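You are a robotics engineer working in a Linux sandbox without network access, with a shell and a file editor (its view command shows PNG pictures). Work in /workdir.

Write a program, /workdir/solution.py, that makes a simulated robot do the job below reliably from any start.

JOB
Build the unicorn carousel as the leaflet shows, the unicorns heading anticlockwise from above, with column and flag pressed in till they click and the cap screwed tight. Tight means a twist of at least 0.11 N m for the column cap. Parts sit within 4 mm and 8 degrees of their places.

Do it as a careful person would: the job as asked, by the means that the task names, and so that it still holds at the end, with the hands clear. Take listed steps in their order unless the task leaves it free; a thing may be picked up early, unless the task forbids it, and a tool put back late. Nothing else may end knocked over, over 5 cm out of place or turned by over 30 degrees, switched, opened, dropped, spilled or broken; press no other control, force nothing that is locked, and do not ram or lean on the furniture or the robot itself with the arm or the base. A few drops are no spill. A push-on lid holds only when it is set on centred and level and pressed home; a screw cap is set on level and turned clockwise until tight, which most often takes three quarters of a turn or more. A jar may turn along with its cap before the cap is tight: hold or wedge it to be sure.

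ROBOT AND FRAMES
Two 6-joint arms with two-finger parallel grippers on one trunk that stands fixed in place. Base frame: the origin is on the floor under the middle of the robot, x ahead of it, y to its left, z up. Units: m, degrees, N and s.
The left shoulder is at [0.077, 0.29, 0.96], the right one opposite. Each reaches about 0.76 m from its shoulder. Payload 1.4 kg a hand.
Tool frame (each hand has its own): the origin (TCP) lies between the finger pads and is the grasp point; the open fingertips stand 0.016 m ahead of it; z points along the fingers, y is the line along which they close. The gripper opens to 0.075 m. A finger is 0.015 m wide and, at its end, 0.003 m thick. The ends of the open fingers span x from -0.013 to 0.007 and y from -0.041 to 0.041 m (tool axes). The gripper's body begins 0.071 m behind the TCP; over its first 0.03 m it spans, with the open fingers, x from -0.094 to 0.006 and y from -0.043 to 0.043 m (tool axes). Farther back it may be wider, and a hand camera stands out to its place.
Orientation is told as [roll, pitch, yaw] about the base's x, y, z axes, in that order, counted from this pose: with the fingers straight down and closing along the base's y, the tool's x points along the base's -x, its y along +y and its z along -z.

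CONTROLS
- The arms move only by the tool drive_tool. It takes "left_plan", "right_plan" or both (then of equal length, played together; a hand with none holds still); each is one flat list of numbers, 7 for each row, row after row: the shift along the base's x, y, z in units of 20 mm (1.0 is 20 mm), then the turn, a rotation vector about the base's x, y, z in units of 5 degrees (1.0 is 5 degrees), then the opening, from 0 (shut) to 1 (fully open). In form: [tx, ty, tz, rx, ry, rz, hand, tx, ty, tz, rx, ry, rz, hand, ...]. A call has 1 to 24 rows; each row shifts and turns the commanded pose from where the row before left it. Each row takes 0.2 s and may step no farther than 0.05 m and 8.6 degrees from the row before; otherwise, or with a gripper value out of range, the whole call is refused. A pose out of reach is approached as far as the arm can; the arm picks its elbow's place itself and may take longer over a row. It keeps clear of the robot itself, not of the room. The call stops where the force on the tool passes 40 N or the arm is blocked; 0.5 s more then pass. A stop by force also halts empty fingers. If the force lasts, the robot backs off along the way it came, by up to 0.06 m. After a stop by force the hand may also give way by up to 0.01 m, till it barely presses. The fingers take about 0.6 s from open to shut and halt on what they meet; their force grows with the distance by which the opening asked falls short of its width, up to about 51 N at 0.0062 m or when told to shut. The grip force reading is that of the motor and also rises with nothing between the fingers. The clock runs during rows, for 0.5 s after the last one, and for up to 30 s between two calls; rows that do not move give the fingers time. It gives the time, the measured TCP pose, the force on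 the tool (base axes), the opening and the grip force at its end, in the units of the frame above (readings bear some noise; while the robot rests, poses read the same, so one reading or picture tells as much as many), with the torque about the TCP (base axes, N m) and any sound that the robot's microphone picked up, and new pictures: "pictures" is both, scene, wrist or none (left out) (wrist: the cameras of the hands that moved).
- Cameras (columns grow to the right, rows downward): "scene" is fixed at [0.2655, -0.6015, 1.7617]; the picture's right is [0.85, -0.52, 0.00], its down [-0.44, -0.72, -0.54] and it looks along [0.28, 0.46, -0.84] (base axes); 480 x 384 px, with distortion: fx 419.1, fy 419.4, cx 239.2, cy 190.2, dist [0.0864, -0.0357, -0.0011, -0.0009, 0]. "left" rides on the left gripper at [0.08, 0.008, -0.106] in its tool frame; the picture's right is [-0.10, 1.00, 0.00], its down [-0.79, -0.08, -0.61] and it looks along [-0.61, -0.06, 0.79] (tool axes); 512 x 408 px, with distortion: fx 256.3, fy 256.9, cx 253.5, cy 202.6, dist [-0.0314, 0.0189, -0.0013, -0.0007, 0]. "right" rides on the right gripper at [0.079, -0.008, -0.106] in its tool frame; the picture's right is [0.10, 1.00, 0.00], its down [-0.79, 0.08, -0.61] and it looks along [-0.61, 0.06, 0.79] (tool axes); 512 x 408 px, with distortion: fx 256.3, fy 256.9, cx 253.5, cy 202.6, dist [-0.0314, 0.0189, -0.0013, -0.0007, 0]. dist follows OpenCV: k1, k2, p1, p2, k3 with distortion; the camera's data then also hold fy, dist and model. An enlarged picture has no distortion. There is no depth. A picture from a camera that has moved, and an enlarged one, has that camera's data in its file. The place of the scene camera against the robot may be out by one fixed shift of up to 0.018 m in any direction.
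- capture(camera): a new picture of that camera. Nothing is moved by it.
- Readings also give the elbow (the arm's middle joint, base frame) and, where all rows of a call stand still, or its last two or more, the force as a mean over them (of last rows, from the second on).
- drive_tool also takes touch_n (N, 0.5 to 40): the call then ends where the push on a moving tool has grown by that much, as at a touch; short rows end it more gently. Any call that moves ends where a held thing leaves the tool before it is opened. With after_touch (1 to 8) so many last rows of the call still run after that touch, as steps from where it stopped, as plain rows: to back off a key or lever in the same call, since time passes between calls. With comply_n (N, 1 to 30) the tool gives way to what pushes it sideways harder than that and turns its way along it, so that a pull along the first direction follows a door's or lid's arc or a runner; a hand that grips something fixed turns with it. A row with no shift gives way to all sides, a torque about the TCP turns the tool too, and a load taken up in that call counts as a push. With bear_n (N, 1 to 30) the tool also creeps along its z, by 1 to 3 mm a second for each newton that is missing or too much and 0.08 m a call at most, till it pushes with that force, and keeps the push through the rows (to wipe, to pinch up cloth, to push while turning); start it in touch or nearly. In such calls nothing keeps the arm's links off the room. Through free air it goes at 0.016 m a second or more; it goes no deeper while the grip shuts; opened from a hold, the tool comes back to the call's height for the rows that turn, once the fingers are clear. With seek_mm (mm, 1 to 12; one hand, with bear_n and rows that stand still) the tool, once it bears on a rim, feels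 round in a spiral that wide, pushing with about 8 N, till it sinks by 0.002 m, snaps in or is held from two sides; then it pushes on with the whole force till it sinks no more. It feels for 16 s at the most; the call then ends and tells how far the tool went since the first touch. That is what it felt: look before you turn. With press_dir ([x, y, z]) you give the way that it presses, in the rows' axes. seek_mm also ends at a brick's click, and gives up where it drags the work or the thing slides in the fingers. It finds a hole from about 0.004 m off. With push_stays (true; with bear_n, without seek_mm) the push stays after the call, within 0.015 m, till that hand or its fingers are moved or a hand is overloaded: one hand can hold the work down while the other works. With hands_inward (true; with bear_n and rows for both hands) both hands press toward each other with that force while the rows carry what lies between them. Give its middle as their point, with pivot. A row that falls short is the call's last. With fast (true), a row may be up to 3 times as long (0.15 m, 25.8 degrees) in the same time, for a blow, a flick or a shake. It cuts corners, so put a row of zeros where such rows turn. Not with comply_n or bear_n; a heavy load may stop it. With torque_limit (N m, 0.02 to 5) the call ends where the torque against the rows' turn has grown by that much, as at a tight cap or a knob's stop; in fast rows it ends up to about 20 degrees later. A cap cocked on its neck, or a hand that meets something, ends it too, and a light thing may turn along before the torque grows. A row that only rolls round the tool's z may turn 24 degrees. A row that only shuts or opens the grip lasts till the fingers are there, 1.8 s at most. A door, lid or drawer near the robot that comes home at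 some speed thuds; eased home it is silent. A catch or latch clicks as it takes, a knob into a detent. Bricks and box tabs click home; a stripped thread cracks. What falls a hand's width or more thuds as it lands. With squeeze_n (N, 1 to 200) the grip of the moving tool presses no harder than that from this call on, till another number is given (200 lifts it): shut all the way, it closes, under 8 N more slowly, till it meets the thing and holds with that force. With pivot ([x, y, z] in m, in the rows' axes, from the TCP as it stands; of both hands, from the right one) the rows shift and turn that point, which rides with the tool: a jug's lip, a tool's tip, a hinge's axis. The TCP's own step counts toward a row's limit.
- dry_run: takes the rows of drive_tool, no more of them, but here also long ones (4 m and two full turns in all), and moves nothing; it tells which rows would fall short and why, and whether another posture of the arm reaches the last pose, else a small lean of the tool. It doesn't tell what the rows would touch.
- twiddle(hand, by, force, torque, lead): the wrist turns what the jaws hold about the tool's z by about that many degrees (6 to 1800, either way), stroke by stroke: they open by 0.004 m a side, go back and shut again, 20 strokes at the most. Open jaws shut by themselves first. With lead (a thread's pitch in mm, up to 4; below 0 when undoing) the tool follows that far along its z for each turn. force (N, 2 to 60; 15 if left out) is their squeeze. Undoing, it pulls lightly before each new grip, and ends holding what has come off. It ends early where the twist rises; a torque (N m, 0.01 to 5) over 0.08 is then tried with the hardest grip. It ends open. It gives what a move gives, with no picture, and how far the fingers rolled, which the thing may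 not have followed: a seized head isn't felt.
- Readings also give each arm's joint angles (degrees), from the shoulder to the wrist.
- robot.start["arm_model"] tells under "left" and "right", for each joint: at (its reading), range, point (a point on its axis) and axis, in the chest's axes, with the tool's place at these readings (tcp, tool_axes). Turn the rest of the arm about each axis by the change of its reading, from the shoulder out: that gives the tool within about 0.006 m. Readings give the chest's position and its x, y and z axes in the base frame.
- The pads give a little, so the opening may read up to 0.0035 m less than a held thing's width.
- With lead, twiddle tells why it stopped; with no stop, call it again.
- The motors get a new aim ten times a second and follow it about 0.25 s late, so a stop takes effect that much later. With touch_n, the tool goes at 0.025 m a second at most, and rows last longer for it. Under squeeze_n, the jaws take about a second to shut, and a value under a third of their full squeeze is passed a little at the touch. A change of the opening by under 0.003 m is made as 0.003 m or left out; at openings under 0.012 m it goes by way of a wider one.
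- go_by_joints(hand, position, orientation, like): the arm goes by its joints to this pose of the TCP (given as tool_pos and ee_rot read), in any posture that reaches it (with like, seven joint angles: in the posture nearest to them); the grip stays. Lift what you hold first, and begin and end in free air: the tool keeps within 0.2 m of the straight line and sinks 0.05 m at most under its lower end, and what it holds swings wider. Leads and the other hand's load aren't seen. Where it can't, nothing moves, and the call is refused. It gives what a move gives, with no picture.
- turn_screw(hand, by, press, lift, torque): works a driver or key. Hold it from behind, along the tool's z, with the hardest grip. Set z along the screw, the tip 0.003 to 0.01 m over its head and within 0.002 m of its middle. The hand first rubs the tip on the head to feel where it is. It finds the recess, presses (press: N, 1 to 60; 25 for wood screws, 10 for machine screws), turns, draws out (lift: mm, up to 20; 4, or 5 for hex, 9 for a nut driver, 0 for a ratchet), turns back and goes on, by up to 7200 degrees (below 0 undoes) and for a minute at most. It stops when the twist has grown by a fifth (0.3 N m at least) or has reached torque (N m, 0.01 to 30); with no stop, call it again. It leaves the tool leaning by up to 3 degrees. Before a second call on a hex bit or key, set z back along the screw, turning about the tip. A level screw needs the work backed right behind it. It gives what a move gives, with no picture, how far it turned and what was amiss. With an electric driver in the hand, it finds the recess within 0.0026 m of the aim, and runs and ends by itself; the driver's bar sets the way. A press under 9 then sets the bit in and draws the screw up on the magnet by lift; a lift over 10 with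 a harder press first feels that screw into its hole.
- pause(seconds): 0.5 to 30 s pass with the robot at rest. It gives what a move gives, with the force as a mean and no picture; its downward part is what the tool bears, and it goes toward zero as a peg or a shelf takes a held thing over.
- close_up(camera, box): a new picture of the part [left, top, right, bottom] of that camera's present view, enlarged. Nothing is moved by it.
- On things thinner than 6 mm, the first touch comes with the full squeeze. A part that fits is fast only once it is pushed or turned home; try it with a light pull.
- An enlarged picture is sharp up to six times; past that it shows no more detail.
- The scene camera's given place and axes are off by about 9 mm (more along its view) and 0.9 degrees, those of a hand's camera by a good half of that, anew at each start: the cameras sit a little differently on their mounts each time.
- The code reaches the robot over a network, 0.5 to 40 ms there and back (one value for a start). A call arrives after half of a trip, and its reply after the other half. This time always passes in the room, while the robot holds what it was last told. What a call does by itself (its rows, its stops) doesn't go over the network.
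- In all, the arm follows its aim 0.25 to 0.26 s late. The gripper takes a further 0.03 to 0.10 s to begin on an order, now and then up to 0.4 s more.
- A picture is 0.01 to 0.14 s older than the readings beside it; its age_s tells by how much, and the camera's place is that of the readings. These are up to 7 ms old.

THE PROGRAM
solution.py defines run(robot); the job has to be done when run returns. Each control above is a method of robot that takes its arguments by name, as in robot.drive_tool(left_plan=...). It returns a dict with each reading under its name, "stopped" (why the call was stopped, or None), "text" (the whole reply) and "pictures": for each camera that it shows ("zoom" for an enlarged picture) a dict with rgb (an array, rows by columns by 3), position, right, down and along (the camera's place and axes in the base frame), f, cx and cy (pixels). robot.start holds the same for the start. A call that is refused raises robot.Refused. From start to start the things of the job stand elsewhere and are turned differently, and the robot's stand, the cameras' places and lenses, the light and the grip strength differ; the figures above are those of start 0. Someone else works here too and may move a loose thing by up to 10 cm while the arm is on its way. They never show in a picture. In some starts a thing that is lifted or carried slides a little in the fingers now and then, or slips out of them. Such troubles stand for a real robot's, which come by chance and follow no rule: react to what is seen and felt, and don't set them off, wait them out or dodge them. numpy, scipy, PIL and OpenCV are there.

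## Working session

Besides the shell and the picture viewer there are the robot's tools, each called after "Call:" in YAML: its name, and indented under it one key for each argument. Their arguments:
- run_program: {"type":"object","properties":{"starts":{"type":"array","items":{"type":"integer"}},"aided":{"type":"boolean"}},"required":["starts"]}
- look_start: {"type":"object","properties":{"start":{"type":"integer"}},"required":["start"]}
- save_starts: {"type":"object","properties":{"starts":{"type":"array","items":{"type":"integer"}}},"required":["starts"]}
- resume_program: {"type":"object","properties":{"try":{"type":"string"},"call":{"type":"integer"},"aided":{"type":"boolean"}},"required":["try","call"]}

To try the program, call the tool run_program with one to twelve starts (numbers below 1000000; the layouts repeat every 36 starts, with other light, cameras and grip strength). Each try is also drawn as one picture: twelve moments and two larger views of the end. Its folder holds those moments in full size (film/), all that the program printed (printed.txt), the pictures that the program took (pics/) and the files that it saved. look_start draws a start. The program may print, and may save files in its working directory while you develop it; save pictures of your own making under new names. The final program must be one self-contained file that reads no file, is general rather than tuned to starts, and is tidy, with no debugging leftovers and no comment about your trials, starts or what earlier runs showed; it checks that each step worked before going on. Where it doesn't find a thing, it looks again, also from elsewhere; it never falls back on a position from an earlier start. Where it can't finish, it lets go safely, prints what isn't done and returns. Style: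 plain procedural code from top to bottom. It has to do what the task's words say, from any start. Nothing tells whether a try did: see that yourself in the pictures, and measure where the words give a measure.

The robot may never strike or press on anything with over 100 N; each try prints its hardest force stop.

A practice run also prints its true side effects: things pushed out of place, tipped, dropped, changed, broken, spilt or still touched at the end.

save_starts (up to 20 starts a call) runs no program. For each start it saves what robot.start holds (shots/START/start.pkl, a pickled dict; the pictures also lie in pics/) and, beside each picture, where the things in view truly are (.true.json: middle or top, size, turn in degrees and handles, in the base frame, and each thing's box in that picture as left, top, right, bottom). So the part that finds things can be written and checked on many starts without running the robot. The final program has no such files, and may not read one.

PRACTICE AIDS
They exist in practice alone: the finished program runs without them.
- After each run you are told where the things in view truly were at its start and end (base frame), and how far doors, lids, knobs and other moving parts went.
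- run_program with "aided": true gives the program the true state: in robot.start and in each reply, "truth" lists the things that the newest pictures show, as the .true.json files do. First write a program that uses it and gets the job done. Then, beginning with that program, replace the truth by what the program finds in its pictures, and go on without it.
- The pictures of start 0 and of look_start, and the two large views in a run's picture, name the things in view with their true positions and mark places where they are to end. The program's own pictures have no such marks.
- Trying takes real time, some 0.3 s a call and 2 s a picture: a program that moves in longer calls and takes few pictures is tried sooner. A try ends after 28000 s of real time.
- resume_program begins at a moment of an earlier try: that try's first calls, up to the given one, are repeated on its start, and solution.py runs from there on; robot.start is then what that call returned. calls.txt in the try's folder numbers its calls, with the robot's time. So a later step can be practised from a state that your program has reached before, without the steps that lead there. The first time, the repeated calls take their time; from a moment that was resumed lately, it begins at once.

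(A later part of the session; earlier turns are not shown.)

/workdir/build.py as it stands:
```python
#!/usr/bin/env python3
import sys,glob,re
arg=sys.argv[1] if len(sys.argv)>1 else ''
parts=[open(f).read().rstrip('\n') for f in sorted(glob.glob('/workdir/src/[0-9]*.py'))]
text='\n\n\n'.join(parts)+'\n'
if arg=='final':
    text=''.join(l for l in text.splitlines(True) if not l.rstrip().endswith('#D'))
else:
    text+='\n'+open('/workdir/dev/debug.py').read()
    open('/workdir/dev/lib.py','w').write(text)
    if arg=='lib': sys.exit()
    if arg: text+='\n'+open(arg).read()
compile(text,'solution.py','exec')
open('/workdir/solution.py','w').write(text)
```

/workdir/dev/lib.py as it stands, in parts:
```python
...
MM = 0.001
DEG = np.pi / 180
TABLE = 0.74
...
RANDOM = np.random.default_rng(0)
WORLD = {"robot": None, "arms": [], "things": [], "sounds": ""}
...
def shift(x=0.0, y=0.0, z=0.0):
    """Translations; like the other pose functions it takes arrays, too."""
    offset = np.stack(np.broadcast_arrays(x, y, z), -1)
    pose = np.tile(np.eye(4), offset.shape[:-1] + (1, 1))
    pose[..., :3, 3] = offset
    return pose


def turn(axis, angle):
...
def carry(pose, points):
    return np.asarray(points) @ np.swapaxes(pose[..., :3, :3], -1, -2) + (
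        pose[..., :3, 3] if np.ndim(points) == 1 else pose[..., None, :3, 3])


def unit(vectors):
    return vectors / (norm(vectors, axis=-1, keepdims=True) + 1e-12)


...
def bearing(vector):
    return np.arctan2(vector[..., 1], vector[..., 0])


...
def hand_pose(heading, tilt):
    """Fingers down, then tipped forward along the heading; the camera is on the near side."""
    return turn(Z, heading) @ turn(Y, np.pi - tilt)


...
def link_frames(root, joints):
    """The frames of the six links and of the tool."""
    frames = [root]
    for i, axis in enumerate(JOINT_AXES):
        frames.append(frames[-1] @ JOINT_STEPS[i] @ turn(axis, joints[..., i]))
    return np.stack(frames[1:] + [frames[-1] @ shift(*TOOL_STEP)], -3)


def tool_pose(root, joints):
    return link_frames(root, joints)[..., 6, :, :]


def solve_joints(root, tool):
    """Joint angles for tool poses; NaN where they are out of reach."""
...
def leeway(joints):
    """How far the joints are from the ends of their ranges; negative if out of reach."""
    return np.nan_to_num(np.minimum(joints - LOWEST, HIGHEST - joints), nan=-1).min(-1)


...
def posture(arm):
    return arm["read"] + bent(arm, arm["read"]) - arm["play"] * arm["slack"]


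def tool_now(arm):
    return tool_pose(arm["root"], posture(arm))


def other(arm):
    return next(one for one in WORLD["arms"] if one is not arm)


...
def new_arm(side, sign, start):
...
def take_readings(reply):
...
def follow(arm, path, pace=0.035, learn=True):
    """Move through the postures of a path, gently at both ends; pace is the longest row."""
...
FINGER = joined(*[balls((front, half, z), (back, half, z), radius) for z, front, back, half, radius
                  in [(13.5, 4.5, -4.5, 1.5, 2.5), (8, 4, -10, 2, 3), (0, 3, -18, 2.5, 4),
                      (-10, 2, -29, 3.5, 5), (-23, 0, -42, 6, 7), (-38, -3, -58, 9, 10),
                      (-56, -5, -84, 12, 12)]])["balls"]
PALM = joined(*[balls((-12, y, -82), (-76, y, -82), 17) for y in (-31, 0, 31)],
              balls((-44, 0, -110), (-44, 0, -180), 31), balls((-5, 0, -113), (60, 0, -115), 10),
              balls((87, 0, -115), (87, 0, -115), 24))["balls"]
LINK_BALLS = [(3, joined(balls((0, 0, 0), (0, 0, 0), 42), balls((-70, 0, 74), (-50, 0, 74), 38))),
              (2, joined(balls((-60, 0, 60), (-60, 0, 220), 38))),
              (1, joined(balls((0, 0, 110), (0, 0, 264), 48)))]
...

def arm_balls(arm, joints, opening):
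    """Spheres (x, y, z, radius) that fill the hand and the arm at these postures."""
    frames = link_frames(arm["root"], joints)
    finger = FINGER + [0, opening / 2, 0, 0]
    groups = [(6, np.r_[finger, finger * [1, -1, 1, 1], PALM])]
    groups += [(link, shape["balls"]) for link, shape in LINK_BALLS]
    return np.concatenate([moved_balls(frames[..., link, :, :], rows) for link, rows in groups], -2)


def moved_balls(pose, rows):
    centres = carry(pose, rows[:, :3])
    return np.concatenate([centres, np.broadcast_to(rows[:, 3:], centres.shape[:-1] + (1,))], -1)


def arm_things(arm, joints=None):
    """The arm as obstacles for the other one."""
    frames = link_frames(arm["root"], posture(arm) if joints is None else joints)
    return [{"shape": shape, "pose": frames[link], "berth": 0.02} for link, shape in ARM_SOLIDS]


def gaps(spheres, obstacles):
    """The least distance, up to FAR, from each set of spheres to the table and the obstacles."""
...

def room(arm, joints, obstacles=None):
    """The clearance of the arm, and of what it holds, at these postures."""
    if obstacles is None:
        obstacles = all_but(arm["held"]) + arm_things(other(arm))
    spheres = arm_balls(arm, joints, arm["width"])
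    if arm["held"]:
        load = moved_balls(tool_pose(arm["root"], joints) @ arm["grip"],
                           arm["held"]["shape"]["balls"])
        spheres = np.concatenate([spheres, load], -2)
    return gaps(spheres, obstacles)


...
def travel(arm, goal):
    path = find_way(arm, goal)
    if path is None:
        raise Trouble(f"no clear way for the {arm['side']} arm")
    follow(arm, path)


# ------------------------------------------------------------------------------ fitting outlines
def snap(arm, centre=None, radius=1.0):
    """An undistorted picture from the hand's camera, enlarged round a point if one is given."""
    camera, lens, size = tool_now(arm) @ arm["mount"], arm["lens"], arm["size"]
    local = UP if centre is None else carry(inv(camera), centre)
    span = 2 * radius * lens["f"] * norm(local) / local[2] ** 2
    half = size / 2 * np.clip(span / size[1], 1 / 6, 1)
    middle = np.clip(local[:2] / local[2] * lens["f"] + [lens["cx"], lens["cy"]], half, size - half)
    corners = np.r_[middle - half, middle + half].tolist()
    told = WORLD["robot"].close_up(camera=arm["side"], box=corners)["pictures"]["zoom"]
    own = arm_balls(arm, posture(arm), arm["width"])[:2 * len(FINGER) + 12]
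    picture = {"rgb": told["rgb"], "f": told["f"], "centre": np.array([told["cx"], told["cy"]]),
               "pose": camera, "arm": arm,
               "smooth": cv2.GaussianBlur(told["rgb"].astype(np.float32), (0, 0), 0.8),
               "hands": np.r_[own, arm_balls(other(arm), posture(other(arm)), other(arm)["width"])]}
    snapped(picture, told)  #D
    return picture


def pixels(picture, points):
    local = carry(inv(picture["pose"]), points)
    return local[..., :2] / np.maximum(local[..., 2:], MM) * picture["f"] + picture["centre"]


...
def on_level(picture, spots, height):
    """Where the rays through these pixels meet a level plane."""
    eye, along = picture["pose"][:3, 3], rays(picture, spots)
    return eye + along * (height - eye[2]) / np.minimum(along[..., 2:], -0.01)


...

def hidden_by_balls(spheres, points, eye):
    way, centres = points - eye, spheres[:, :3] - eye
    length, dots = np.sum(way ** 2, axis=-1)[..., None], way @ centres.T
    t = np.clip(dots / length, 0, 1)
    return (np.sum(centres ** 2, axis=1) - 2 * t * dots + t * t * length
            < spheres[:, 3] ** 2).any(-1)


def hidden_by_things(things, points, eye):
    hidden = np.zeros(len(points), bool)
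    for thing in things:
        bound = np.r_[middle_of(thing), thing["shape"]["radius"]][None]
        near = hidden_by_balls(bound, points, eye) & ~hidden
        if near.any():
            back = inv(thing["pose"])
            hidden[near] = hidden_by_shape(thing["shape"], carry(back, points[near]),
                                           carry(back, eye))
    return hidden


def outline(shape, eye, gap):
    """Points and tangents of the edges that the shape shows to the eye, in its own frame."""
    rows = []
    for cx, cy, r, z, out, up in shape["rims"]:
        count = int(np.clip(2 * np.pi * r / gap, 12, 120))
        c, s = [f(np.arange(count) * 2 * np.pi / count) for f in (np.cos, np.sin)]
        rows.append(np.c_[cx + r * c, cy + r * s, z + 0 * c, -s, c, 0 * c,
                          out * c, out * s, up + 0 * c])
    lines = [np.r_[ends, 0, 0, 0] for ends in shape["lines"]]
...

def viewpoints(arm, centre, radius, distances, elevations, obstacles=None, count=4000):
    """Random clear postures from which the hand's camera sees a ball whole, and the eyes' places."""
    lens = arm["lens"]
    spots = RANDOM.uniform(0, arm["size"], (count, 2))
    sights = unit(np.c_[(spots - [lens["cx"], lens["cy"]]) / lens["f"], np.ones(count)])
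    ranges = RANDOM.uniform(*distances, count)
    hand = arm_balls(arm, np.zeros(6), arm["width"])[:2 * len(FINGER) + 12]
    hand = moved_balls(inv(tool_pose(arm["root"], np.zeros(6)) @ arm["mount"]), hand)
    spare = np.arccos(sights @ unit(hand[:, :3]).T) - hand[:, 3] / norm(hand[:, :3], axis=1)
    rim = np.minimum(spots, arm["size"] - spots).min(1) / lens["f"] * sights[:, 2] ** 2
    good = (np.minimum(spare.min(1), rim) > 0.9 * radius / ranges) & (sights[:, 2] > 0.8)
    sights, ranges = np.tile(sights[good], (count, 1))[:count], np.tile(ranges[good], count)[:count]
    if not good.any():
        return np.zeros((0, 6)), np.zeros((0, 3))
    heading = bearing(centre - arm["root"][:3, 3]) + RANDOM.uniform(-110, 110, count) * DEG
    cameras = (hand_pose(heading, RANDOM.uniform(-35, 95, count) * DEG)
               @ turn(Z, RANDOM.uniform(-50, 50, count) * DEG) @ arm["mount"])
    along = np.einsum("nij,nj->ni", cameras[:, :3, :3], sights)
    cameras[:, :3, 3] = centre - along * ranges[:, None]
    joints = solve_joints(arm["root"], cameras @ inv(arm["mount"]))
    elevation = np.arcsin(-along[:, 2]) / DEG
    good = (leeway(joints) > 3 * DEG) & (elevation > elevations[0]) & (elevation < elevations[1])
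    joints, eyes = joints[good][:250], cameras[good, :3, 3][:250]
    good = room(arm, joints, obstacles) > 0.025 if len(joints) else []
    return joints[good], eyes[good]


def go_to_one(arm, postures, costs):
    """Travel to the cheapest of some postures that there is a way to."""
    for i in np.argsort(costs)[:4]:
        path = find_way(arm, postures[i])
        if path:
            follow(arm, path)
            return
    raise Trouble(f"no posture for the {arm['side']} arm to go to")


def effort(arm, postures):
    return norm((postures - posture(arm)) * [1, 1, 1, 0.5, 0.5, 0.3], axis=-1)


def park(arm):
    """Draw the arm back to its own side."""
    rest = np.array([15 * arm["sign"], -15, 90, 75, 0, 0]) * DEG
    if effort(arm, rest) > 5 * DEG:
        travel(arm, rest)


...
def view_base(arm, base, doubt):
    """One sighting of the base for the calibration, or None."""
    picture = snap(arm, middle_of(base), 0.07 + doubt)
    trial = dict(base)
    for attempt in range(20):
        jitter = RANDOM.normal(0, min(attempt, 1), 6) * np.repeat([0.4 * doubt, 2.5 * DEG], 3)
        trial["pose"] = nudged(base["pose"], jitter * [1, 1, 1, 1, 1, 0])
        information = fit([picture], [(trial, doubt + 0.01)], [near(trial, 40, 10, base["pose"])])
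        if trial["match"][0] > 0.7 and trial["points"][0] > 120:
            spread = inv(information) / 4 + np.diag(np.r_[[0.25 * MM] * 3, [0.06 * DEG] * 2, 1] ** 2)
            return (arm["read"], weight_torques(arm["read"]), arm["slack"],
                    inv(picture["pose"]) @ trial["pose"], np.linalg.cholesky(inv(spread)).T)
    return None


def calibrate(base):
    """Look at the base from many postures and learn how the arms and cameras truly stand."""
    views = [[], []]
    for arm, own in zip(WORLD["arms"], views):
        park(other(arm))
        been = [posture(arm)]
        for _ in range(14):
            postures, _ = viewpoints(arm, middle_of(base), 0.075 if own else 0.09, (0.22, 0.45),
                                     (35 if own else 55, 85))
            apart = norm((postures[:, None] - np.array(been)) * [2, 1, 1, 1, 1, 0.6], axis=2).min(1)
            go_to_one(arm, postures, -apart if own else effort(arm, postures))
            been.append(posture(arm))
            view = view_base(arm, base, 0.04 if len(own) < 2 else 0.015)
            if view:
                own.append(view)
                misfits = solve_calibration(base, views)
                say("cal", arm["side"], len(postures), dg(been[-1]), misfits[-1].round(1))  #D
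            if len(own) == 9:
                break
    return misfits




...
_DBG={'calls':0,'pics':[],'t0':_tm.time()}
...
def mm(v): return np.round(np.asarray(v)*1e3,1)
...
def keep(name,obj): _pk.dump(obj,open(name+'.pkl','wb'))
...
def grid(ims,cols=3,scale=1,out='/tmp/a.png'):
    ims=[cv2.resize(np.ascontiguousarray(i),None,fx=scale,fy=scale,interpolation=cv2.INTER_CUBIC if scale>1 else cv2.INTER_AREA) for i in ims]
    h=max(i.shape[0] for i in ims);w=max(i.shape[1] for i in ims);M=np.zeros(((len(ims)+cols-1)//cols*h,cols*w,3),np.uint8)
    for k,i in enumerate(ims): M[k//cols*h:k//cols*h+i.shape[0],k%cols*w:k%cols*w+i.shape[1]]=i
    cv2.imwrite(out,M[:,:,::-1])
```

View /tmp/a.png

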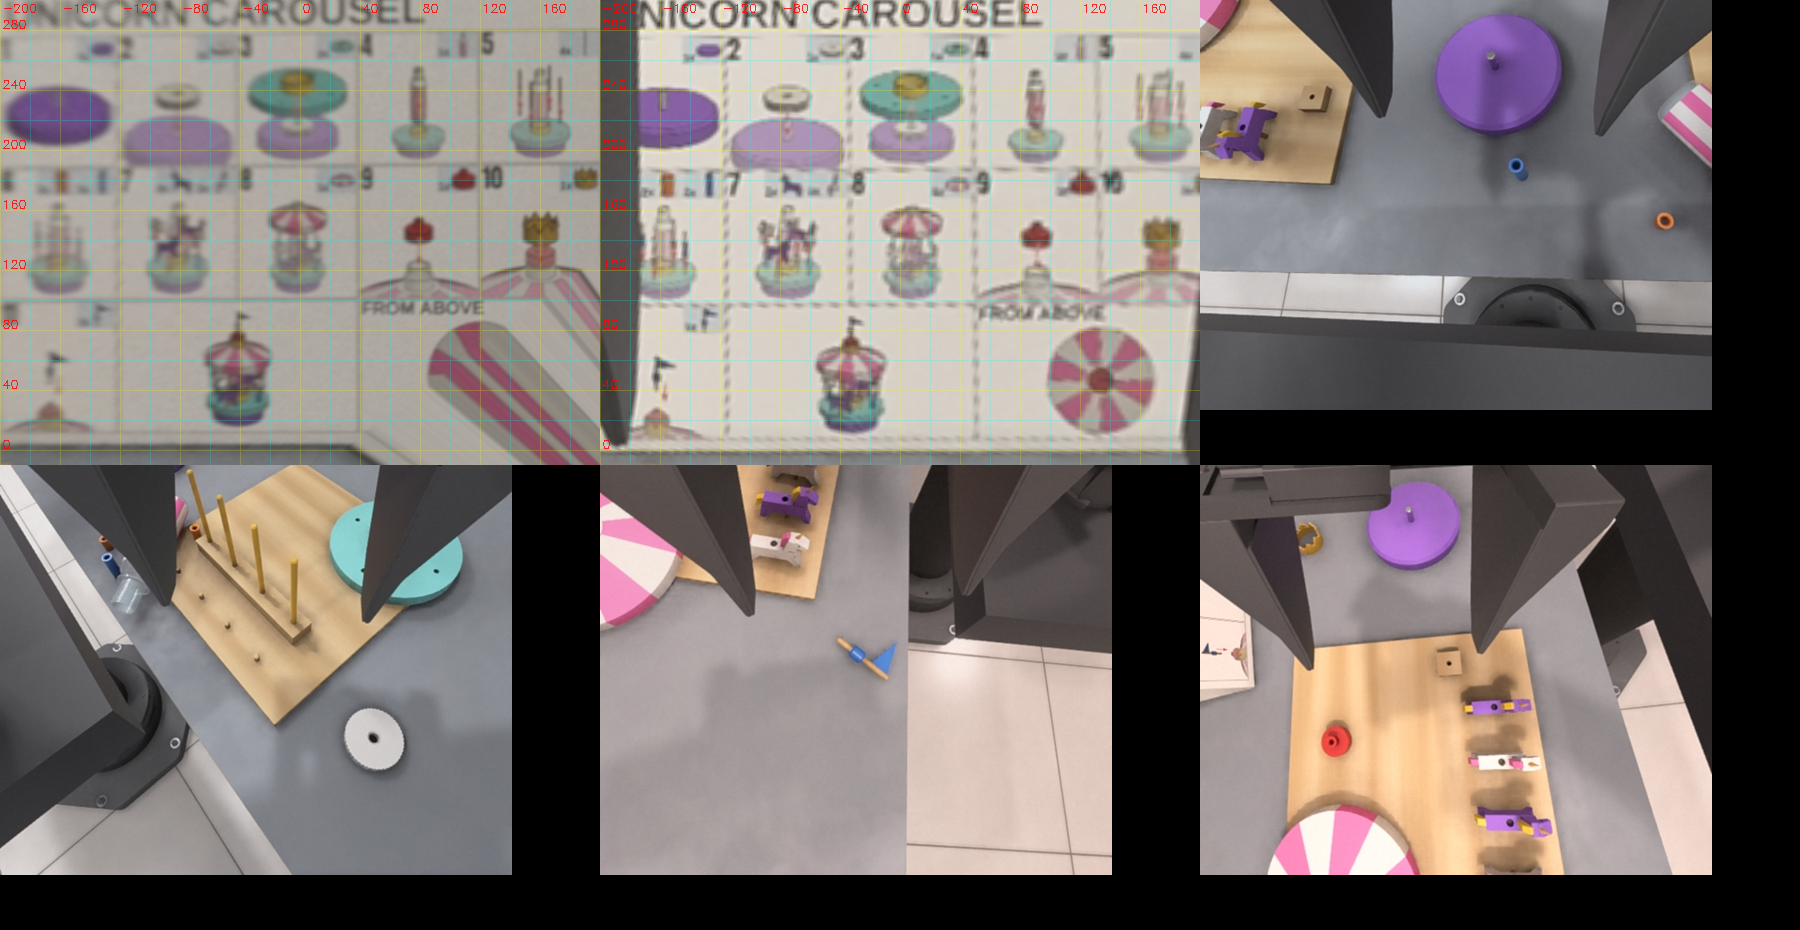

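```bash
cd /workdir
cat > src/40_shapes.py <<'E'
# --------------------------------------------------------------------------------------- shapes

def lathe(profile, at=(0, 0), hides=True):
    """A turned surface. Rows are r, z and, with a 0, that no edge shows there; up the outside."""
    rows = np.array([(*row, 1)[:3] for row in profile], float)
    points, centres = rows[:, :2] * MM, np.tile(np.array(at) * MM, (len(rows), 1))
    normals = unit(np.diff(points, axis=0)[:, ::-1] * [1, -1])
    outward = unit(np.r_[normals[:1], normals[1:] + normals[:-1], normals[-1:]])
    return {"faces": list(np.c_[centres[1:], points[:-1], points[1:]]) if hides else [],
            "rims": list(np.c_[centres, points, outward][(rows[:, 2] > 0) & (rows[:, 0] > 0)])}


def prism(corners, half, pose=np.eye(4), parts=("lines", "blocks")):
    """A plate with its corners (x, z) anticlockwise; it has edges and, if convex, hides things."""
    flat = np.array(corners, float)
    front, back = [carry(pose, np.insert(flat, 1, y, axis=1) * MM) for y in (-half, half)]
    ahead = np.roll(front, -1, axis=0)
    across = unit(back[0] - front[0])
    normals = np.r_[unit(np.cross(across, ahead - front)), [-across, across]]
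    levels = np.sum(normals * np.r_[front, front[:1], back[:1]], axis=1)
    lines = np.r_[np.c_[front, ahead], np.c_[back, np.roll(back, -1, axis=0)], np.c_[front, back]]
    made = {"lines": list(lines), "blocks": [np.c_[normals, levels]]}
    return {part: made[part] for part in parts}


def rod(radius, low, high, at=(0, 0)):
    """A cylinder to keep clear of: middle, half sizes of its core, and radius."""
    return {"solids": [np.array([*at, (low + high) / 2, 0, 0, (high - low) / 2, radius]) * MM]}


def box(low, high):
    """A box to keep clear of."""
    low, high = np.array(low), np.array(high)
    return {"solids": [np.r_[(low + high) / 2, (high - low) / 2, 0] * MM]}


def plank(low, high):
    """A box that also has an outline."""
    corners = [(low[0], low[2]), (high[0], low[2]), (high[0], high[2]), (low[0], high[2])]
    middle = shift(y=(low[1] + high[1]) / 2 * MM)
    return {**prism(corners, (high[1] - low[1]) / 2, middle), **box(low, high)}


def circle(radius, height, count=12):
    angles = np.arange(count) * 2 * np.pi / count
    return np.c_[radius * np.cos(angles), radius * np.sin(angles), np.full(count, height)]


def lattice(*axes):
    return np.array(list(itertools.product(*axes)), float)


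def balls(start, end, radius):
    """A row of spheres that stands for something that is moved."""
    count = int(np.ceil(norm(np.subtract(end, start)) / (1.4 * radius))) + 1
    return {"balls": list(np.c_[np.linspace(start, end, count), np.full(count, radius)] * MM)}


def hoop(span, height, radius):
    centres = circle(span, height, int(5 * span / radius) + 1)
    return {"balls": list(np.insert(centres, 3, radius, axis=1) * MM)}


def painted(colour, *points):
    """Points that show this colour from wherever they are seen."""
    return {"paint": [(colour, np.vstack(points) * MM)]}


def corners_of(solid):
    """Points that span a box or a cylinder."""
    if solid[6]:
        return solid[:3] + np.r_[circle(solid[6], -solid[5], 16), circle(solid[6], solid[5], 16)]
    return solid[:3] + solid[3:6] * lattice(*[(-1, 1)] * 3)


def joined(*pieces, **more):
    shape = {key: [row for piece in pieces for row in piece.get(key, [])]
             for key in ("faces", "rims", "lines", "blocks", "solids", "balls", "paint")}
    shape["balls"] = np.reshape(shape["balls"], (-1, 4))
    if shape["solids"]:
        corners = np.vstack([corners_of(solid) for solid in shape["solids"]])
        middle = (corners.min(0) + corners.max(0)) / 2
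        shape.update(corners=corners, middle=middle, radius=norm(corners - middle, axis=1).max(),
                     height=corners[:, 2].max())
    return {**shape, **more}


def new_thing(kind, pose):
    thing = {"kind": kind, "shape": SHAPES[kind], "pose": pose, "placed": False, "sure": False}
    WORLD["things"].append(thing)
    return thing


def middle_of(thing):
    return carry(thing["pose"], thing["shape"]["middle"])


def things_of(*kinds):
    return [thing for thing in WORLD["things"] if thing["kind"] in kinds]


def all_but(*things):
    return [thing for thing in WORLD["things"] if not any(thing is one for one in things)]
E
cat > src/45_parts.py <<'E'
HOLES = [(56, 0), (0, 56), (-56, 0), (0, -56)]
RACK_HOLES = [(-61, y) for y in (-75, -25, 25, 75)]
UNICORN_PEGS = [(-95, y) for y in (-50, 0, 50, 100)]
BOARD = 8.5
BOARD_SHAPE = joined(plank((-140, -135, 0), (140, 135, BOARD)),
                     painted("wood", lattice((-134, -20, 50, 134), (-129, -45, 45, 129), [BOARD])))


def straw_shape(length, colour):
    return joined(
        lathe([(3.3, 1), (4.4, 0), (5.9, 0), (5.9, length), (4.4, length), (3.3, length - 1),
               (3.3, 1, 0)]),
        rod(6, 0, length), balls((0, 0, 6), (0, 0, length - 6), 6.5),
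        painted(colour, *[circle(4, z, 4) for z in np.linspace(2, length - 2, 4)]), rests=(0, 90))


def unicorn_shape(coat, mane):
    blocks = [[(-21, 13.5), (21, 13.5), (21, 32), (-21, 32)],
              [(-27, 0), (-22.3, 0), (-11, 16.5), (-22.9, 20)],
              [(20.1, 0), (25.4, 0), (20.3, 21), (10.7, 16)],
              [(10.3, 31), (22.4, 31), (22.3, 44), (20.5, 50.5), (12.6, 51.3)],
              [(18.5, 41.4), (30.1, 37.4), (32.6, 40.9), (20.7, 50.6)]]
    return joined(
        prism([(-27, 0), (-22.3, 0), (-13, 13.5), (12.2, 13.5), (20.1, 0), (25.4, 0), (20.3, 21),
               (22.4, 31), (22.3, 40.1), (30.1, 37.4), (32.6, 40.9), (20.7, 50.6), (12.6, 51.3),
               (10.3, 32), (-21, 32), (-21, 21), (-22.9, 20)], 5.85, parts=["lines"]),
        *[prism(corners, 5.85, parts=["blocks"]) for corners in blocks],
        prism([(6.4, 31.8), (9.5, 32), (16.1, 51.1), (13.5, 54.3), (7.1, 45.3)], 2.5),
        prism([(-30.8, 14.2), (-26.9, 12.6), (-21.1, 23.1), (-21.1, 31.3), (-28, 28.5)], 2.8),
        lathe([(4, 32, 0), (3.2, 32)], hides=False),
        box((-31, -6, 0), (25, 6, 32)), box((6, -6, 32), (33, 6, 60)),
        balls((-25, 0, 23), (16, 0, 23), 8), balls((-22, 0, 6), (-22, 0, 6), 7),
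        balls((21, 0, 6), (21, 0, 6), 7), balls((15, 0, 40), (25, 0, 48), 9),
        painted(coat, lattice((-16, -5, 6, 17), (-3, 3), (18, 29)),
                [(-23, 0, 4), (22, 0, 4), (18, 0, 40), (27, 0, 42)]),
        painted(mane, [(-26, 0, 25), (-28, 0, 18), (9, 0, 44), (12, 0, 50)]), rests=(0, 90, -90))


SHAPES = {
    "base": joined(
        lathe([(0, 0), (62, 0), (62, 17.6), (58, 21.7), (3.9, 21.7), (3.9, 44.6), (2.7, 46),
               (0, 46)]),
        rod(62, 0, 22), rod(4, 22, 46), painted("purple", circle(58, 4), circle(55, 20)), rests=[0]),
    "disc": joined(
        lathe([(4.2, 1.4), (5.6, 0), (24.7, 0), (24.7, 10), (5.6, 10), (4.2, 8.6), (4.2, 1.4, 0)]),
        rod(25, 0, 10), hoop(20, 5, 5.5), painted("white", circle(22, 10), circle(13, 10, 6)),
        rests=[0]),
    "deck": joined(
        lathe([(4.3, 0, 0), (75, 0), (75, 15), (25.5, 15), (25.5, 31), (23.45, 31), (22.25, 29.8),
               (22.25, 15, 0), (4.3, 15), (4.3, 0, 0)]),
        *[lathe([(4, 15, 0), (3.1, 15)], hole, hides=False) for hole in HOLES],
        rod(75, 0, 15), rod(25.5, 15, 31), hoop(67.5, 7.5, 8), hoop(40, 7.5, 8),
        painted("teal", circle(72, 3), circle(72, 13)), rests=[0], period=90 * DEG),
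    "column": joined(
        lathe([(0, 0), (21, 0, 0), (22.1, 3.9), (22.1, 108.8), (17.7, 121, 0), (13.5, 128, 0),
               (16.7, 129.6), (12.9, 130, 0), (12.9, 159), (0, 159)]),
        rod(22.2, 0, 115), rod(18, 115, 131), rod(13.5, 131, 159),
        balls((0, 0, 22), (0, 0, 105), 23), hoop(17, 5, 5), balls((0, 0, 130), (0, 0, 146), 15),
        painted("striped", *[circle(19, z, 8) for z in (7, 40, 73, 106)]), rests=(0, 90)),
    "pole": joined(
        lathe([(0, 0), (2, 0), (3, 1, 0), (3, 123), (2, 124), (0, 124)]), rod(3, 0, 124),
        balls((0, 0, 3), (0, 0, 121), 3.5), painted("gold", lattice([0], [0], range(22, 124, 9))),
        rests=[90]),
    "short straw": straw_shape(19.4, "orange"),
    "long straw": straw_shape(40, "blue"),
    "purple unicorn": unicorn_shape("purple", "gold"),
    "white unicorn": unicorn_shape("white", "pink"),
    "canopy": joined(
        lathe([(80, 0), (80, 17.7), (23.5, 44), (16.3, 45.8), (16.3, 56), (13.8, 56), (13.8, 44, 0)]),
        rod(80, 0, 22), rod(68, 22, 28), rod(55, 28, 34), rod(42, 34, 40), rod(29, 40, 45),
        rod(16.3, 45, 56), hoop(72, 9, 9), hoop(45, 24, 9),
        painted("striped", circle(76, 15, 15), circle(50, 30, 9)), rests=(0, 180)),
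    "cap": joined(
        lathe([(13.5, 0), (16.1, 0), (16.1, 12.1, 0), (15.3, 12.9), (5.95, 12.9), (5.95, 22.8),
               (3.9, 22.8), (2.57, 21.5), (2.57, 10, 0)]),
        rod(16.1, 0, 13), rod(6, 13, 23), hoop(10, 6.5, 6.5), balls((0, 0, 17), (0, 0, 17), 7),
        painted("red", circle(14, 2, 8), circle(14, 11, 8), circle(4, 21, 4)), rests=(0, 90, 150)),
    "crown": joined(
        lathe([(17, 1.2), (18.2, 0, 0), (19.55, 0), (19.55, 15, 0), (17, 15), (17, 1.2, 0)]),
        *[prism([(-6.7, 15), (6.7, 15), (0, 24.7)], 1, turn(Z, 45 * DEG * k) @ shift(y=18.3 * MM))
          for k in range(8)],
        rod(19.6, 0, 25), hoop(13, 7, 7), hoop(13, 18, 7),
        painted("gold", circle(18, 3), circle(18, 13)), rests=(0, 90, 180), period=45 * DEG),
    "flag": joined(
        lathe([(0, 0), (1.4, 0), (2.5, 1, 0), (2.5, 16, 0), (3.9, 16), (6, 18), (6, 28.2),
               (3.9, 30.1), (2.5, 30.1, 0), (2.5, 58), (0, 58)]),
        prism([(2, 38.1), (33.9, 47.2), (2, 56.1)], 0.7),
        rod(2.5, 0, 58), rod(6, 16, 30), box((2, -1, 38), (18, 1, 56)), box((18, -1, 43), (34, 1, 52)),
        balls((0, 0, 3), (0, 0, 55), 3), balls((0, 0, 23), (0, 0, 23), 7),
        balls((8, 0, 47), (29, 0, 47), 4),
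        painted("blue", circle(4, 19, 4), circle(4, 27, 4),
                [(6, 0, 42), (6, 0, 52), (12, 0, 47), (19, 0, 47), (26, 0, 47)]), rests=(95, -95)),
    "pole board": joined(
        BOARD_SHAPE, plank((-74, -90, BOARD), (-48, 90, 26.7)),
        *[rod(3, BOARD, 17, (-111, y)) for _, y in RACK_HOLES],
        painted("gold", [(x, y, z) for x, y in RACK_HOLES for z in (45, 80, 115)]), rests=[0]),
    "unicorn board": joined(
        BOARD_SHAPE, plank((-68, -113, BOARD), (-42, -87, 20)),
        *[rod(3, BOARD, 30, peg) for peg in UNICORN_PEGS],
        painted("foam", [(x + along, y, 36) for x, y in UNICORN_PEGS for along in (-15, 0, 15)]),
        rests=[0]),
    "leaflet": joined(
        plank((-210, -1, 0), (210, 1, 305)),
        painted("white", lattice(range(-200, 201, 50), [0], (8, 100, 190, 298))), rests=[30]),
    "room": joined(box((-200, -490, 0), (160, 490, 893)), rod(45, 893, 975, (60, 300)),
                   rod(45, 893, 975, (60, -300)), box((-200, 790, 0), (1200, 900, 1600)),
                   box((-200, -900, 0), (1200, -790, 1600))),
    "unknown": joined(box((160, -900, 700), (1200, 900, 880)), box((680, -330, 700), (1200, 330, 1020))),
}
E
python3 - <<'E'
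import re
p='/workdir/src/50_room.py';s=open(p).read()
s=s.replace('''def arm_balls(arm, joints, opening):
    """Spheres (x, y, z, radius) that fill the hand and the arm at these postures."""
    frames = link_frames(arm["root"], joints)
    finger = FINGER + [0, opening / 2, 0, 0]
    groups = [(6, np.r_[finger, finger * [1, -1, 1, 1], PALM])]
    groups += [(link, shape["balls"]) for link, shape in LINK_BALLS]
''','''def hand_balls(opening):
    """Spheres (x, y, z, radius) that fill the hand; the camera's come last."""
    finger = FINGER + [0, opening / 2, 0, 0]
    return np.r_[finger, finger * [1, -1, 1, 1], PALM]


def arm_balls(arm, joints, opening):
    frames = link_frames(arm["root"], joints)
    groups = [(6, hand_balls(opening))] + [(link, shape["balls"]) for link, shape in LINK_BALLS]
''')
s=s.replace('''def room(arm, joints, obstacles=None):
    """The clearance of the arm, and of what it holds, at these postures."""
    if obstacles is None:
        obstacles = all_but(arm["held"]) + arm_things(other(arm))
    spheres = arm_balls(arm, joints, arm["width"])
    if arm["held"]:
        load = moved_balls(tool_pose(arm["root"], joints) @ arm["grip"],
                           arm["held"]["shape"]["balls"])
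        spheres = np.concatenate([spheres, load], -2)
    return gaps(spheres, obstacles)
''','''def own_gap(arm, joints):
    """The distance from the hand's body to the same arm's upper arm."""
    frames = link_frames(arm["root"], joints)
    x, y, z = np.moveaxis(carry(inv(frames[:, 1]) @ frames[:, 6], PALM[:, :3]), -1, 0)
    return (np.sqrt(x * x + y * y + (z - np.clip(z, 0, 0.264)) ** 2) - PALM[:, 3]).min(-1) - 0.05


def room(arm, joints, obstacles=None):
    """The clearance of the arm, and of what it holds, at these postures."""
    if obstacles is None:
        obstacles = all_but(arm["held"]) + arm_things(other(arm))
    spheres = arm_balls(arm, joints, arm["width"])
    if arm["held"]:
        load = moved_balls(tool_pose(arm["root"], joints) @ arm["grip"],
                           arm["held"]["shape"]["balls"])
        spheres = np.concatenate([spheres, load], -2)
    return np.minimum(gaps(spheres, obstacles), own_gap(arm, joints))
''')
open(p,'w').write(s)
p='/workdir/src/60_vision.py';s=open(p).read()
s=s.replace('''    own = arm_balls(arm, posture(arm), arm["width"])[:2 * len(FINGER) + 12]
''','''    own = moved_balls(tool_now(arm), hand_balls(arm["width"])[:IN_VIEW])
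''')
s=s.replace('''def hidden_by_balls(spheres, points, eye):
    way, centres = points - eye, spheres[:, :3] - eye
    length, dots = np.sum(way ** 2, axis=-1)[..., None], way @ centres.T
    t = np.clip(dots / length, 0, 1)
    return (np.sum(centres ** 2, axis=1) - 2 * t * dots + t * t * length
            < spheres[:, 3] ** 2).any(-1)
''','''def hidden_by_balls(spheres, points, eye):
    way, centres = points - eye, spheres[:, :3] - eye
    length, dots = np.sum(way ** 2, axis=-1)[..., None], way @ centres.T
    t = np.clip(dots / length, 0, 1)
    return (np.sum(centres ** 2, axis=1) - 2 * t * dots + t * t * length
            < spheres[:, 3] ** 2).any(-1)


def hidden_by_solids(things, points, eyes):
    """A rough test for many eyes at once; gives a row for each eye."""
    hidden = np.zeros((len(eyes), len(points)), bool)
    for thing in things:
        back = inv(thing["pose"])
        origins = carry(back, eyes)[:, None]
        way = carry(back, points) - origins + 1e-9
        for solid in thing["shape"]["solids"]:
            start, half = origins - solid[:3], solid[3:6] + solid[6] * np.array([1, 1, 0])
            low, high = (-half - start) / way, (half - start) / way
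            enter = np.minimum(low, high).max(-1).clip(0)
            leave = np.maximum(low, high).min(-1).clip(None, 0.98)
            hit = enter < leave
            if solid[6]:
                t = -np.sum(start[..., :2] * way[..., :2], -1) / np.sum(way[..., :2] ** 2, -1)
                nearest = start + np.clip(t, enter, leave)[..., None] * way
                hit &= norm(nearest[..., :2], axis=-1) < solid[6]
            hidden |= hit
    return hidden
''')
open(p,'w').write(s)
p='/workdir/src/50_room.py';s=open(p).read()
s=s.replace('LINK_BALLS = [','IN_VIEW = 2 * len(FINGER) + 12\nLINK_BALLS = [',1)
open(p,'w').write(s)
p='/workdir/src/65_views.py';s=open(p).read()
a=s.index('def viewpoints');b=s.index('def go_to_one')
s=s[:a]+'''def viewpoints(arm, aims, radius, distances, elevations, obstacles=None, count=5000):
    """Random clear postures from which the hand's camera sees a ball round one of the aims."""
    lens = arm["lens"]
    spots = RANDOM.uniform(0, arm["size"], (1000, 2))
    sights = unit(np.insert((spots - [lens["cx"], lens["cy"]]) / lens["f"], 2, 1, axis=1))
    ranges = RANDOM.uniform(*distances, 1000)
    hand = moved_balls(inv(arm["mount"]), hand_balls(arm["width"])[:IN_VIEW])
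    spare = np.arccos(sights @ unit(hand[:, :3]).T) - hand[:, 3] / norm(hand[:, :3], axis=1)
    rim = np.minimum(spots, arm["size"] - spots).min(1) / lens["f"] * sights[:, 2] ** 2
    spare = np.minimum(spare.min(1), rim) * ranges * (sights[:, 2] > 0.8)
    chosen = RANDOM.choice(np.flatnonzero(spare > min(radius, np.quantile(spare, 0.98))), count)
    centres = RANDOM.choice(np.reshape(aims, (-1, 3)), count)
    heading = bearing(centres - arm["root"][:3, 3]) + RANDOM.uniform(-110, 110, count) * DEG
    cameras = (hand_pose(heading, RANDOM.uniform(-35, 100, count) * DEG)
               @ turn(Z, RANDOM.uniform(-60, 60, count) * DEG) @ arm["mount"])
    along = np.einsum("nij,nj->ni", cameras[:, :3, :3], sights[chosen])
    cameras[:, :3, 3] = centres - along * ranges[chosen, None]
    joints = solve_joints(arm["root"], cameras @ inv(arm["mount"]))
    elevation = np.arcsin(-along[:, 2]) / DEG
    good = (leeway(joints) > 3 * DEG) & (elevation > elevations[0]) & (elevation < elevations[1])
    joints = joints[good][:250]
    return joints[room(arm, joints, obstacles) > 0.025]


def sightlines(arm, postures, points, things):
    """For each posture and point: whether the camera sees it, and the way from it to the camera."""
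    cameras, lens = tool_pose(arm["root"], postures) @ arm["mount"], arm["lens"]
    local, eyes = carry(inv(cameras), points), cameras[:, :3, 3]
    spots = local[..., :2] / np.maximum(local[..., 2:], MM) * lens["f"] + [lens["cx"], lens["cy"]]
    seen = ((spots > 8) & (spots < arm["size"] - 8)).all(-1)
    own = moved_balls(inv(arm["mount"]), hand_balls(arm["width"])[:IN_VIEW])
    beside = arm_balls(other(arm), posture(other(arm)), other(arm)["width"])
    for row, eye, ahead in zip(seen, eyes, local):
        row[row] = ~(hidden_by_balls(own, ahead[row], np.zeros(3))
                     | hidden_by_balls(beside, points[row], eye))
    solid = [thing for thing in things if thing["kind"] != "unknown"]
    return seen & ~hidden_by_solids(solid, points, eyes), eyes[:, None] - points


def tour(arm, postures, points, things, count):
    """Visit postures that between them show the points well and from different sides."""
    seen, ways = sightlines(arm, postures, points, things)
    wanted = seen / np.maximum(norm(ways, axis=-1), 0.2) * (0.6 + 0.4 * unit(ways)[..., 2])
    for _ in range(count):
        gain = wanted.sum(1) / (wanted.sum(1).max(initial=0) + 1e-9)
        i = go_to_one(arm, postures, 0.05 * effort(arm, postures) - gain)
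        yield
        apart = norm(unit(ways) - unit(ways[i]), axis=-1)
        wanted = wanted * np.where(seen[i], 0.55 * np.minimum(apart, 0.9), 1)


'''+s[b:]
s=s.replace("            follow(arm, path)\n            return\n","            follow(arm, path)\n            return i\n")
s=s.replace('''            postures, _ = viewpoints(arm, middle_of(base), 0.075 if own else 0.09, (0.22, 0.45),
                                     (35 if own else 55, 85))''','''            postures = viewpoints(arm, middle_of(base), 0.07 if own else 0.085, (0.22, 0.45),
                                  (35 if own else 55, 85))''')
s=s.replace("    trial = dict(base)\n","    trial = {**base, \"original\": base}\n")
open(p,'w').write(s)
E
cat > dev/t_survey.py <<'E'
def begin(robot):
    WORLD['robot']=robot;WORLD['arms']=[new_arm('left',1,robot.start),new_arm('right',-1,robot.start)];take_readings(robot.start)
def run(robot):
    begin(robot);t0=_tm.time()
    new_thing('room',np.eye(4));new_thing('unknown',np.eye(4))
    L,R=WORLD['arms'];park(R);park(L);_DBG['keep']=1
    ps=viewpoints(L,np.array([.48,0,TABLE]),.13,(.38,.5),(55,90));go_to_one(L,ps,effort(L,ps))
    p=snap(L);hsv=cv2.cvtColor(p['smooth']/255,cv2.COLOR_RGB2HSV)
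    m=(hsv[...,0]>250)&(hsv[...,0]<300)&(hsv[...,1]>.3)&(hsv[...,2]>.2)
    n,lab,st,cen=cv2.connectedComponentsWithStats(m.astype(np.uint8));k=1+st[1:,4].argmax()
    c=on_level(p,cen[k],TABLE+.02);base=new_thing('base',shift(c[0],c[1],TABLE))
    mis=calibrate(base);print('t',round(_tm.time()-t0),'mis',mis.max().round(1),len(mis))
    cal=_DBG['pics'];_DBG['pics']=[]
    for a in (R,L):
        park(other(a))
        pts=lattice(np.arange(.2,.86,.06),np.arange(-.12,.7,.06)*a['sign'],[TABLE+.01])
        for _ in tour(a,viewpoints(a,pts,.1,(.3,.5),(35,90)),pts,WORLD['things'],6): snap(a)
    print('t',round(_tm.time()-t0))
    keep('survey',dict(pics=_DBG['pics'],cal=cal,base=base['pose'],arms=WORLD['arms']))
E
./build.py dev/t_survey.py && ./py -c "
from lib import *
print({k:(mm(s['radius']),len(s['balls'])) for k,s in SHAPES.items()})" | sed 's/np.float64//g'
```

```text
{'base': ((66.1), 0), 'disc': ((25.5), 19), 'deck': ((76.6), 69), 'column': ((82.5), 24), 'pole': ((62.1), 26), 'short straw': ((11.4), 2), 'long straw': ((20.9), 5), 'purple unicorn': ((44.3), 10), 'white unicorn': ((44.3), 10), 'canopy': ((84.8), 67), 'cap': ((19.8), 9), 'crown': ((23.2), 20), 'flag': ((33.4), 20), 'pole board': ((194.9), 0), 'unicorn board': ((195.1), 0), 'leaflet': ((259.5), 0), 'room': ((1392.8), 0), 'unknown': ((1051.7), 0)}
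```

Call:
run_program:
  starts: [1,2]

```text
start 1: the program ran to its end; ended at 189 s after 79 calls; force stops 0; side effects: none; picture: runs/017_start1/film.png
truly, at the start (base frame, m): carousel base middle [0.593, 0.006, 0.763], turned -85.0 degrees; bearing disc middle [0.621, -0.133, 0.745], turned -23.0 degrees; carousel deck middle [0.655, -0.438, 0.764], turned 18.0 degrees; carousel pole middle [0.527, -0.227, 0.811], turned -90.0 degrees; long straw middle [0.404, -0.315, 0.76], turned -60.0 degrees; foam unicorn middle [0.497, 0.406, 0.779], turned -174.0 degrees; carousel pole middle [0.527, -0.277, 0.811], turned -90.0 degrees; short straw middle [0.455, -0.072, 0.749], turned 165.0 degrees; foam unicorn middle [0.502, 0.357, 0.779], turned -174.0 degrees; carousel pole middle [0.527, -0.327, 0.811], turned -90.0 degrees; long straw middle [0.52, -0.465, 0.76], turned 158.0 degrees; foam unicorn middle [0.507, 0.307, 0.779], turned -174.0 degrees; carousel pole middle [0.527, -0.377, 0.811], turned -90.0 degrees; short straw middle [0.474, -0.235, 0.758], turned 52.0 degrees; foam unicorn middle [0.513, 0.257, 0.779], turned -174.0 degrees; striped canopy middle [0.666, 0.462, 0.775], turned 3.0 degrees
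truly, at the end (base frame, m): carousel base middle [0.593, 0.006, 0.763], turned -85.0 degrees; bearing disc middle [0.621, -0.133, 0.745], turned -23.0 degrees; carousel deck middle [0.655, -0.438, 0.764], turned 18.0 degrees; carousel pole middle [0.527, -0.227, 0.811], turned -90.0 degrees; long straw middle [0.404, -0.315, 0.76], turned -60.0 degrees; foam unicorn middle [0.497, 0.406, 0.779], turned -174.0 degrees; carousel pole middle [0.527, -0.277, 0.811], turned -90.0 degrees; short straw middle [0.455, -0.072, 0.749], turned 165.0 degrees; foam unicorn middle [0.502, 0.357, 0.779], turned -174.0 degrees; carousel pole middle [0.527, -0.327, 0.811], turned -90.0 degrees; long straw middle [0.52, -0.465, 0.76], turned 158.0 degrees; foam unicorn middle [0.507, 0.307, 0.779], turned -174.0 degrees; carousel pole middle [0.527, -0.377, 0.811], turned -90.0 degrees; short straw middle [0.474, -0.235, 0.758], turned 52.0 degrees; foam unicorn middle [0.513, 0.257, 0.779], turned -174.0 degrees; striped canopy middle [0.666, 0.462, 0.775], turned 3.0 degrees
t 37 mis 3.8 18
t 58

start 2: the program ran to its end; ended at 199 s after 82 calls; force stops 0; side effects: none; picture: runs/017_start2/film.png
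truly, at the start (base frame, m): carousel base middle [0.52, -0.035, 0.763], turned -87.0 degrees; bearing disc middle [0.347, -0.318, 0.754], turned 87.0 degrees; carousel deck middle [0.591, -0.415, 0.764], turned -108.0 degrees; carousel pole middle [0.424, -0.299, 0.811], turned -87.0 degrees; long straw middle [0.464, -0.149, 0.76], turned -148.0 degrees; foam unicorn middle [0.394, 0.35, 0.779], turned 180.0 degrees; carousel pole middle [0.427, -0.349, 0.811], turned -87.0 degrees; short straw middle [0.298, -0.117, 0.749], turned 7.0 degrees; foam unicorn middle [0.394, 0.3, 0.779], turned -180.0 degrees; carousel pole middle [0.429, -0.399, 0.811], turned -87.0 degrees; long straw middle [0.452, -0.294, 0.769], turned 161.0 degrees; foam unicorn middle [0.394, 0.25, 0.779], turned -180.0 degrees; carousel pole middle [0.431, -0.449, 0.811], turned -87.0 degrees; short straw middle [0.351, -0.19, 0.749], turned -18.0 degrees; foam unicorn middle [0.394, 0.2, 0.779], turned -180.0 degrees; striped canopy middle [0.579, 0.383, 0.774], turned -114.0 degrees
truly, at the end (base frame, m): carousel base middle [0.52, -0.035, 0.763], turned -87.0 degrees; bearing disc middle [0.347, -0.318, 0.754], turned 87.0 degrees; carousel deck middle [0.591, -0.415, 0.764], turned -108.0 degrees; carousel pole middle [0.424, -0.299, 0.811], turned -87.0 degrees; long straw middle [0.464, -0.149, 0.76], turned -148.0 degrees; foam unicorn middle [0.394, 0.35, 0.779], turned 180.0 degrees; carousel pole middle [0.427, -0.349, 0.811], turned -87.0 degrees; short straw middle [0.298, -0.117, 0.749], turned 7.0 degrees; foam unicorn middle [0.394, 0.3, 0.779], turned -180.0 degrees; carousel pole middle [0.429, -0.399, 0.811], turned -87.0 degrees; long straw middle [0.452, -0.294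, 0.769], turned 161.0 degrees; foam unicorn middle [0.394, 0.25, 0.779], turned -180.0 degrees; carousel pole middle [0.431, -0.449, 0.811], turned -87.0 degrees; short straw middle [0.351, -0.19, 0.749], turned -18.0 degrees; foam unicorn middle [0.394, 0.2, 0.779], turned -180.0 degrees; striped canopy middle [0.579, 0.383, 0.774], turned -114.0 degrees
t 40 mis 4.6 18
t 63
```

```bash
cd /workdir; cat > /tmp/v.py <<'E'
from lib import *
S=load('../runs/017_start1/survey.pkl')['pics']+load('../runs/017_start2/survey.pkl')['pics']
grid([p['rgb'][::-1,::-1] for p in S],6,.5)
E
./py /tmp/v.py
```

```text
(no output)
```

View /tmp/a.png

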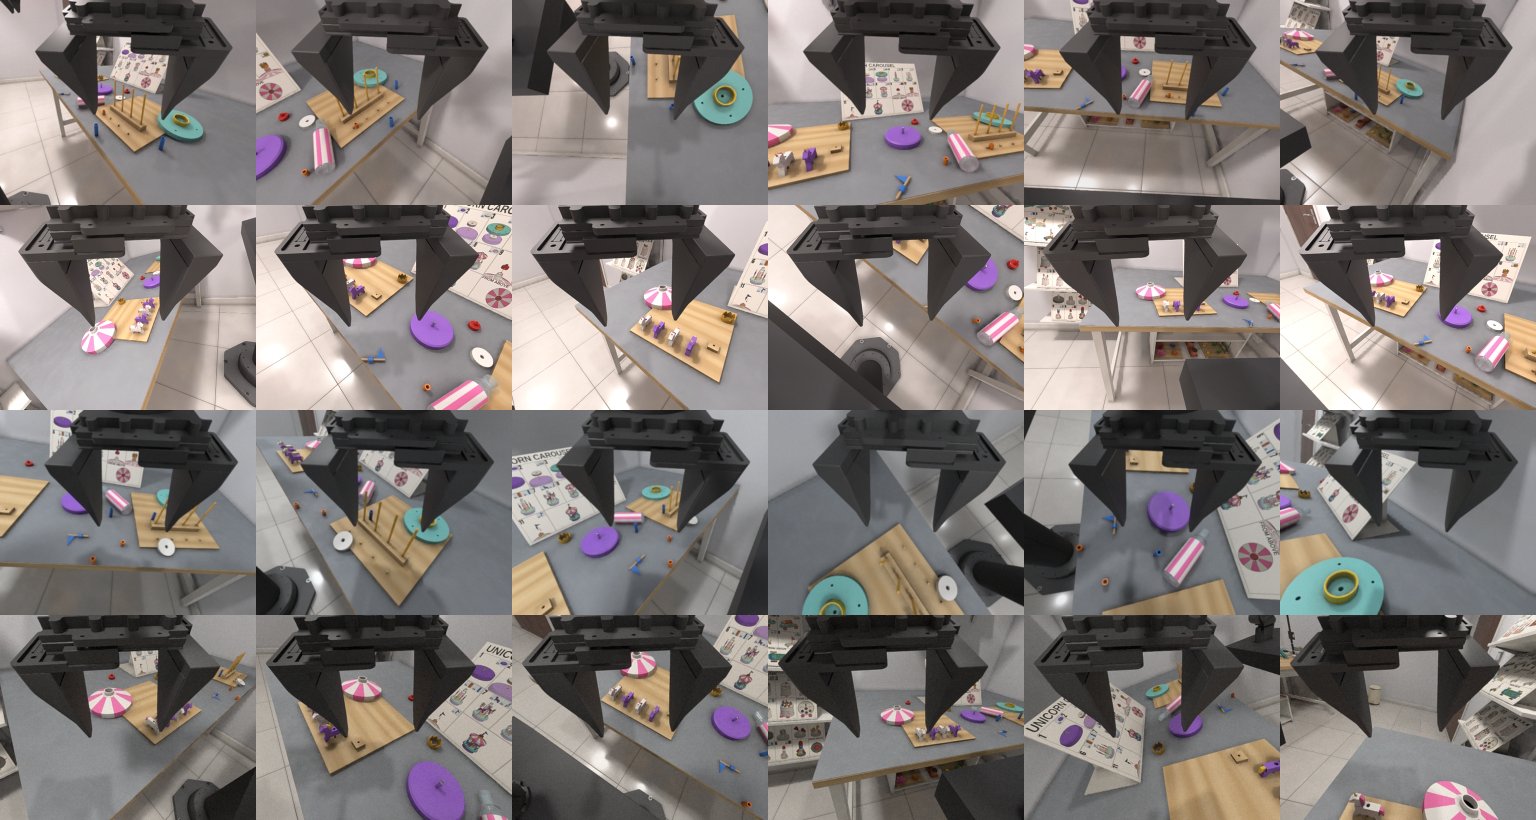

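```bash
cd /workdir; sed -i 's|    wanted = seen / np.maximum(norm(ways, axis=-1), 0.2) \* (0.6 + 0.4 \* unit(ways)\[..., 2\])|    wanted = seen / np.maximum(norm(ways, axis=-1), near_enough) ** 3 * (0.3 + unit(ways)[..., 2])|; s|def tour(arm, postures, points, things, count):|def tour(arm, postures, points, things, count, near_enough):|' src/65_views.py; ./build.py lib
cat > /tmp/v.py <<'E'
from lib import *
import json,glob
# colour statistics from start pictures of all 20 starts (hand cameras), using true positions
def cam(f):
    j=json.load(open(f[:-4]+'.json'));return j
j=cam('../shots/0/pics/000_left.png');print({k:j[k] for k in j if k not in('position','right','down','along')})
for r in ('014_start0','014_start3','017_start1','017_start2'):
    D=load(f'../runs/{r}/survey.pkl')
    for side in ('left','right'):
        g=[];b=[]
        for p in D['cal']:
            if p['side']!=side: continue
            for out,pts in ((g,circle(78,0,40)),(b,circle(35,22,20))):
                u=pixels(p,carry(D['base'],pts*MM));ok=((u>0)&(u<[511,407])).all(1);out.append(np.median(p['rgb'][u[ok,1].astype(int),u[ok,0].astype(int)],0))
        g=np.array(g);print(r,side,'grey',np.median(g,0),'range',g[:,1].min(),g[:,1].max(),'base',np.median(b,0))
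E
./py /tmp/v.py
```

```text
{'f': 256.3, 'cx': 253.5, 'cy': 202.6, 'fy': 256.9, 'dist': [-0.0314, 0.0189, -0.0013, -0.0007, 0], 'model': 'radial', 'age_s': 0.015}
014_start0 left grey [108.  102.5 111. ] range 86.5 109.0 base [125.  84. 163.]
014_start0 right grey [110.5 104.5 115. ] range 96.0 111.0 base [128.   87.5 166. ]
014_start3 left grey [150.5 130.5 151.5] range 106.0 154.0 base [171. 108. 203.]
014_start3 right grey [123. 116. 132.] range 107.0 125.5 base [144. 100. 192.]
017_start1 left grey [147.   127.25 146.5 ] range 105.0 153.5 base [165.  109.  206.5]
017_start1 right grey [145.5 133.5 144. ] range 112.0 139.0 base [169. 112. 209.]
017_start2 left grey [114.5 103.5 118. ] range 83.0 113.0 base [133.  89. 172.]
017_start2 right grey [128. 118. 140.] range 108.0 135.5 base [144.  107.  197.5]
```

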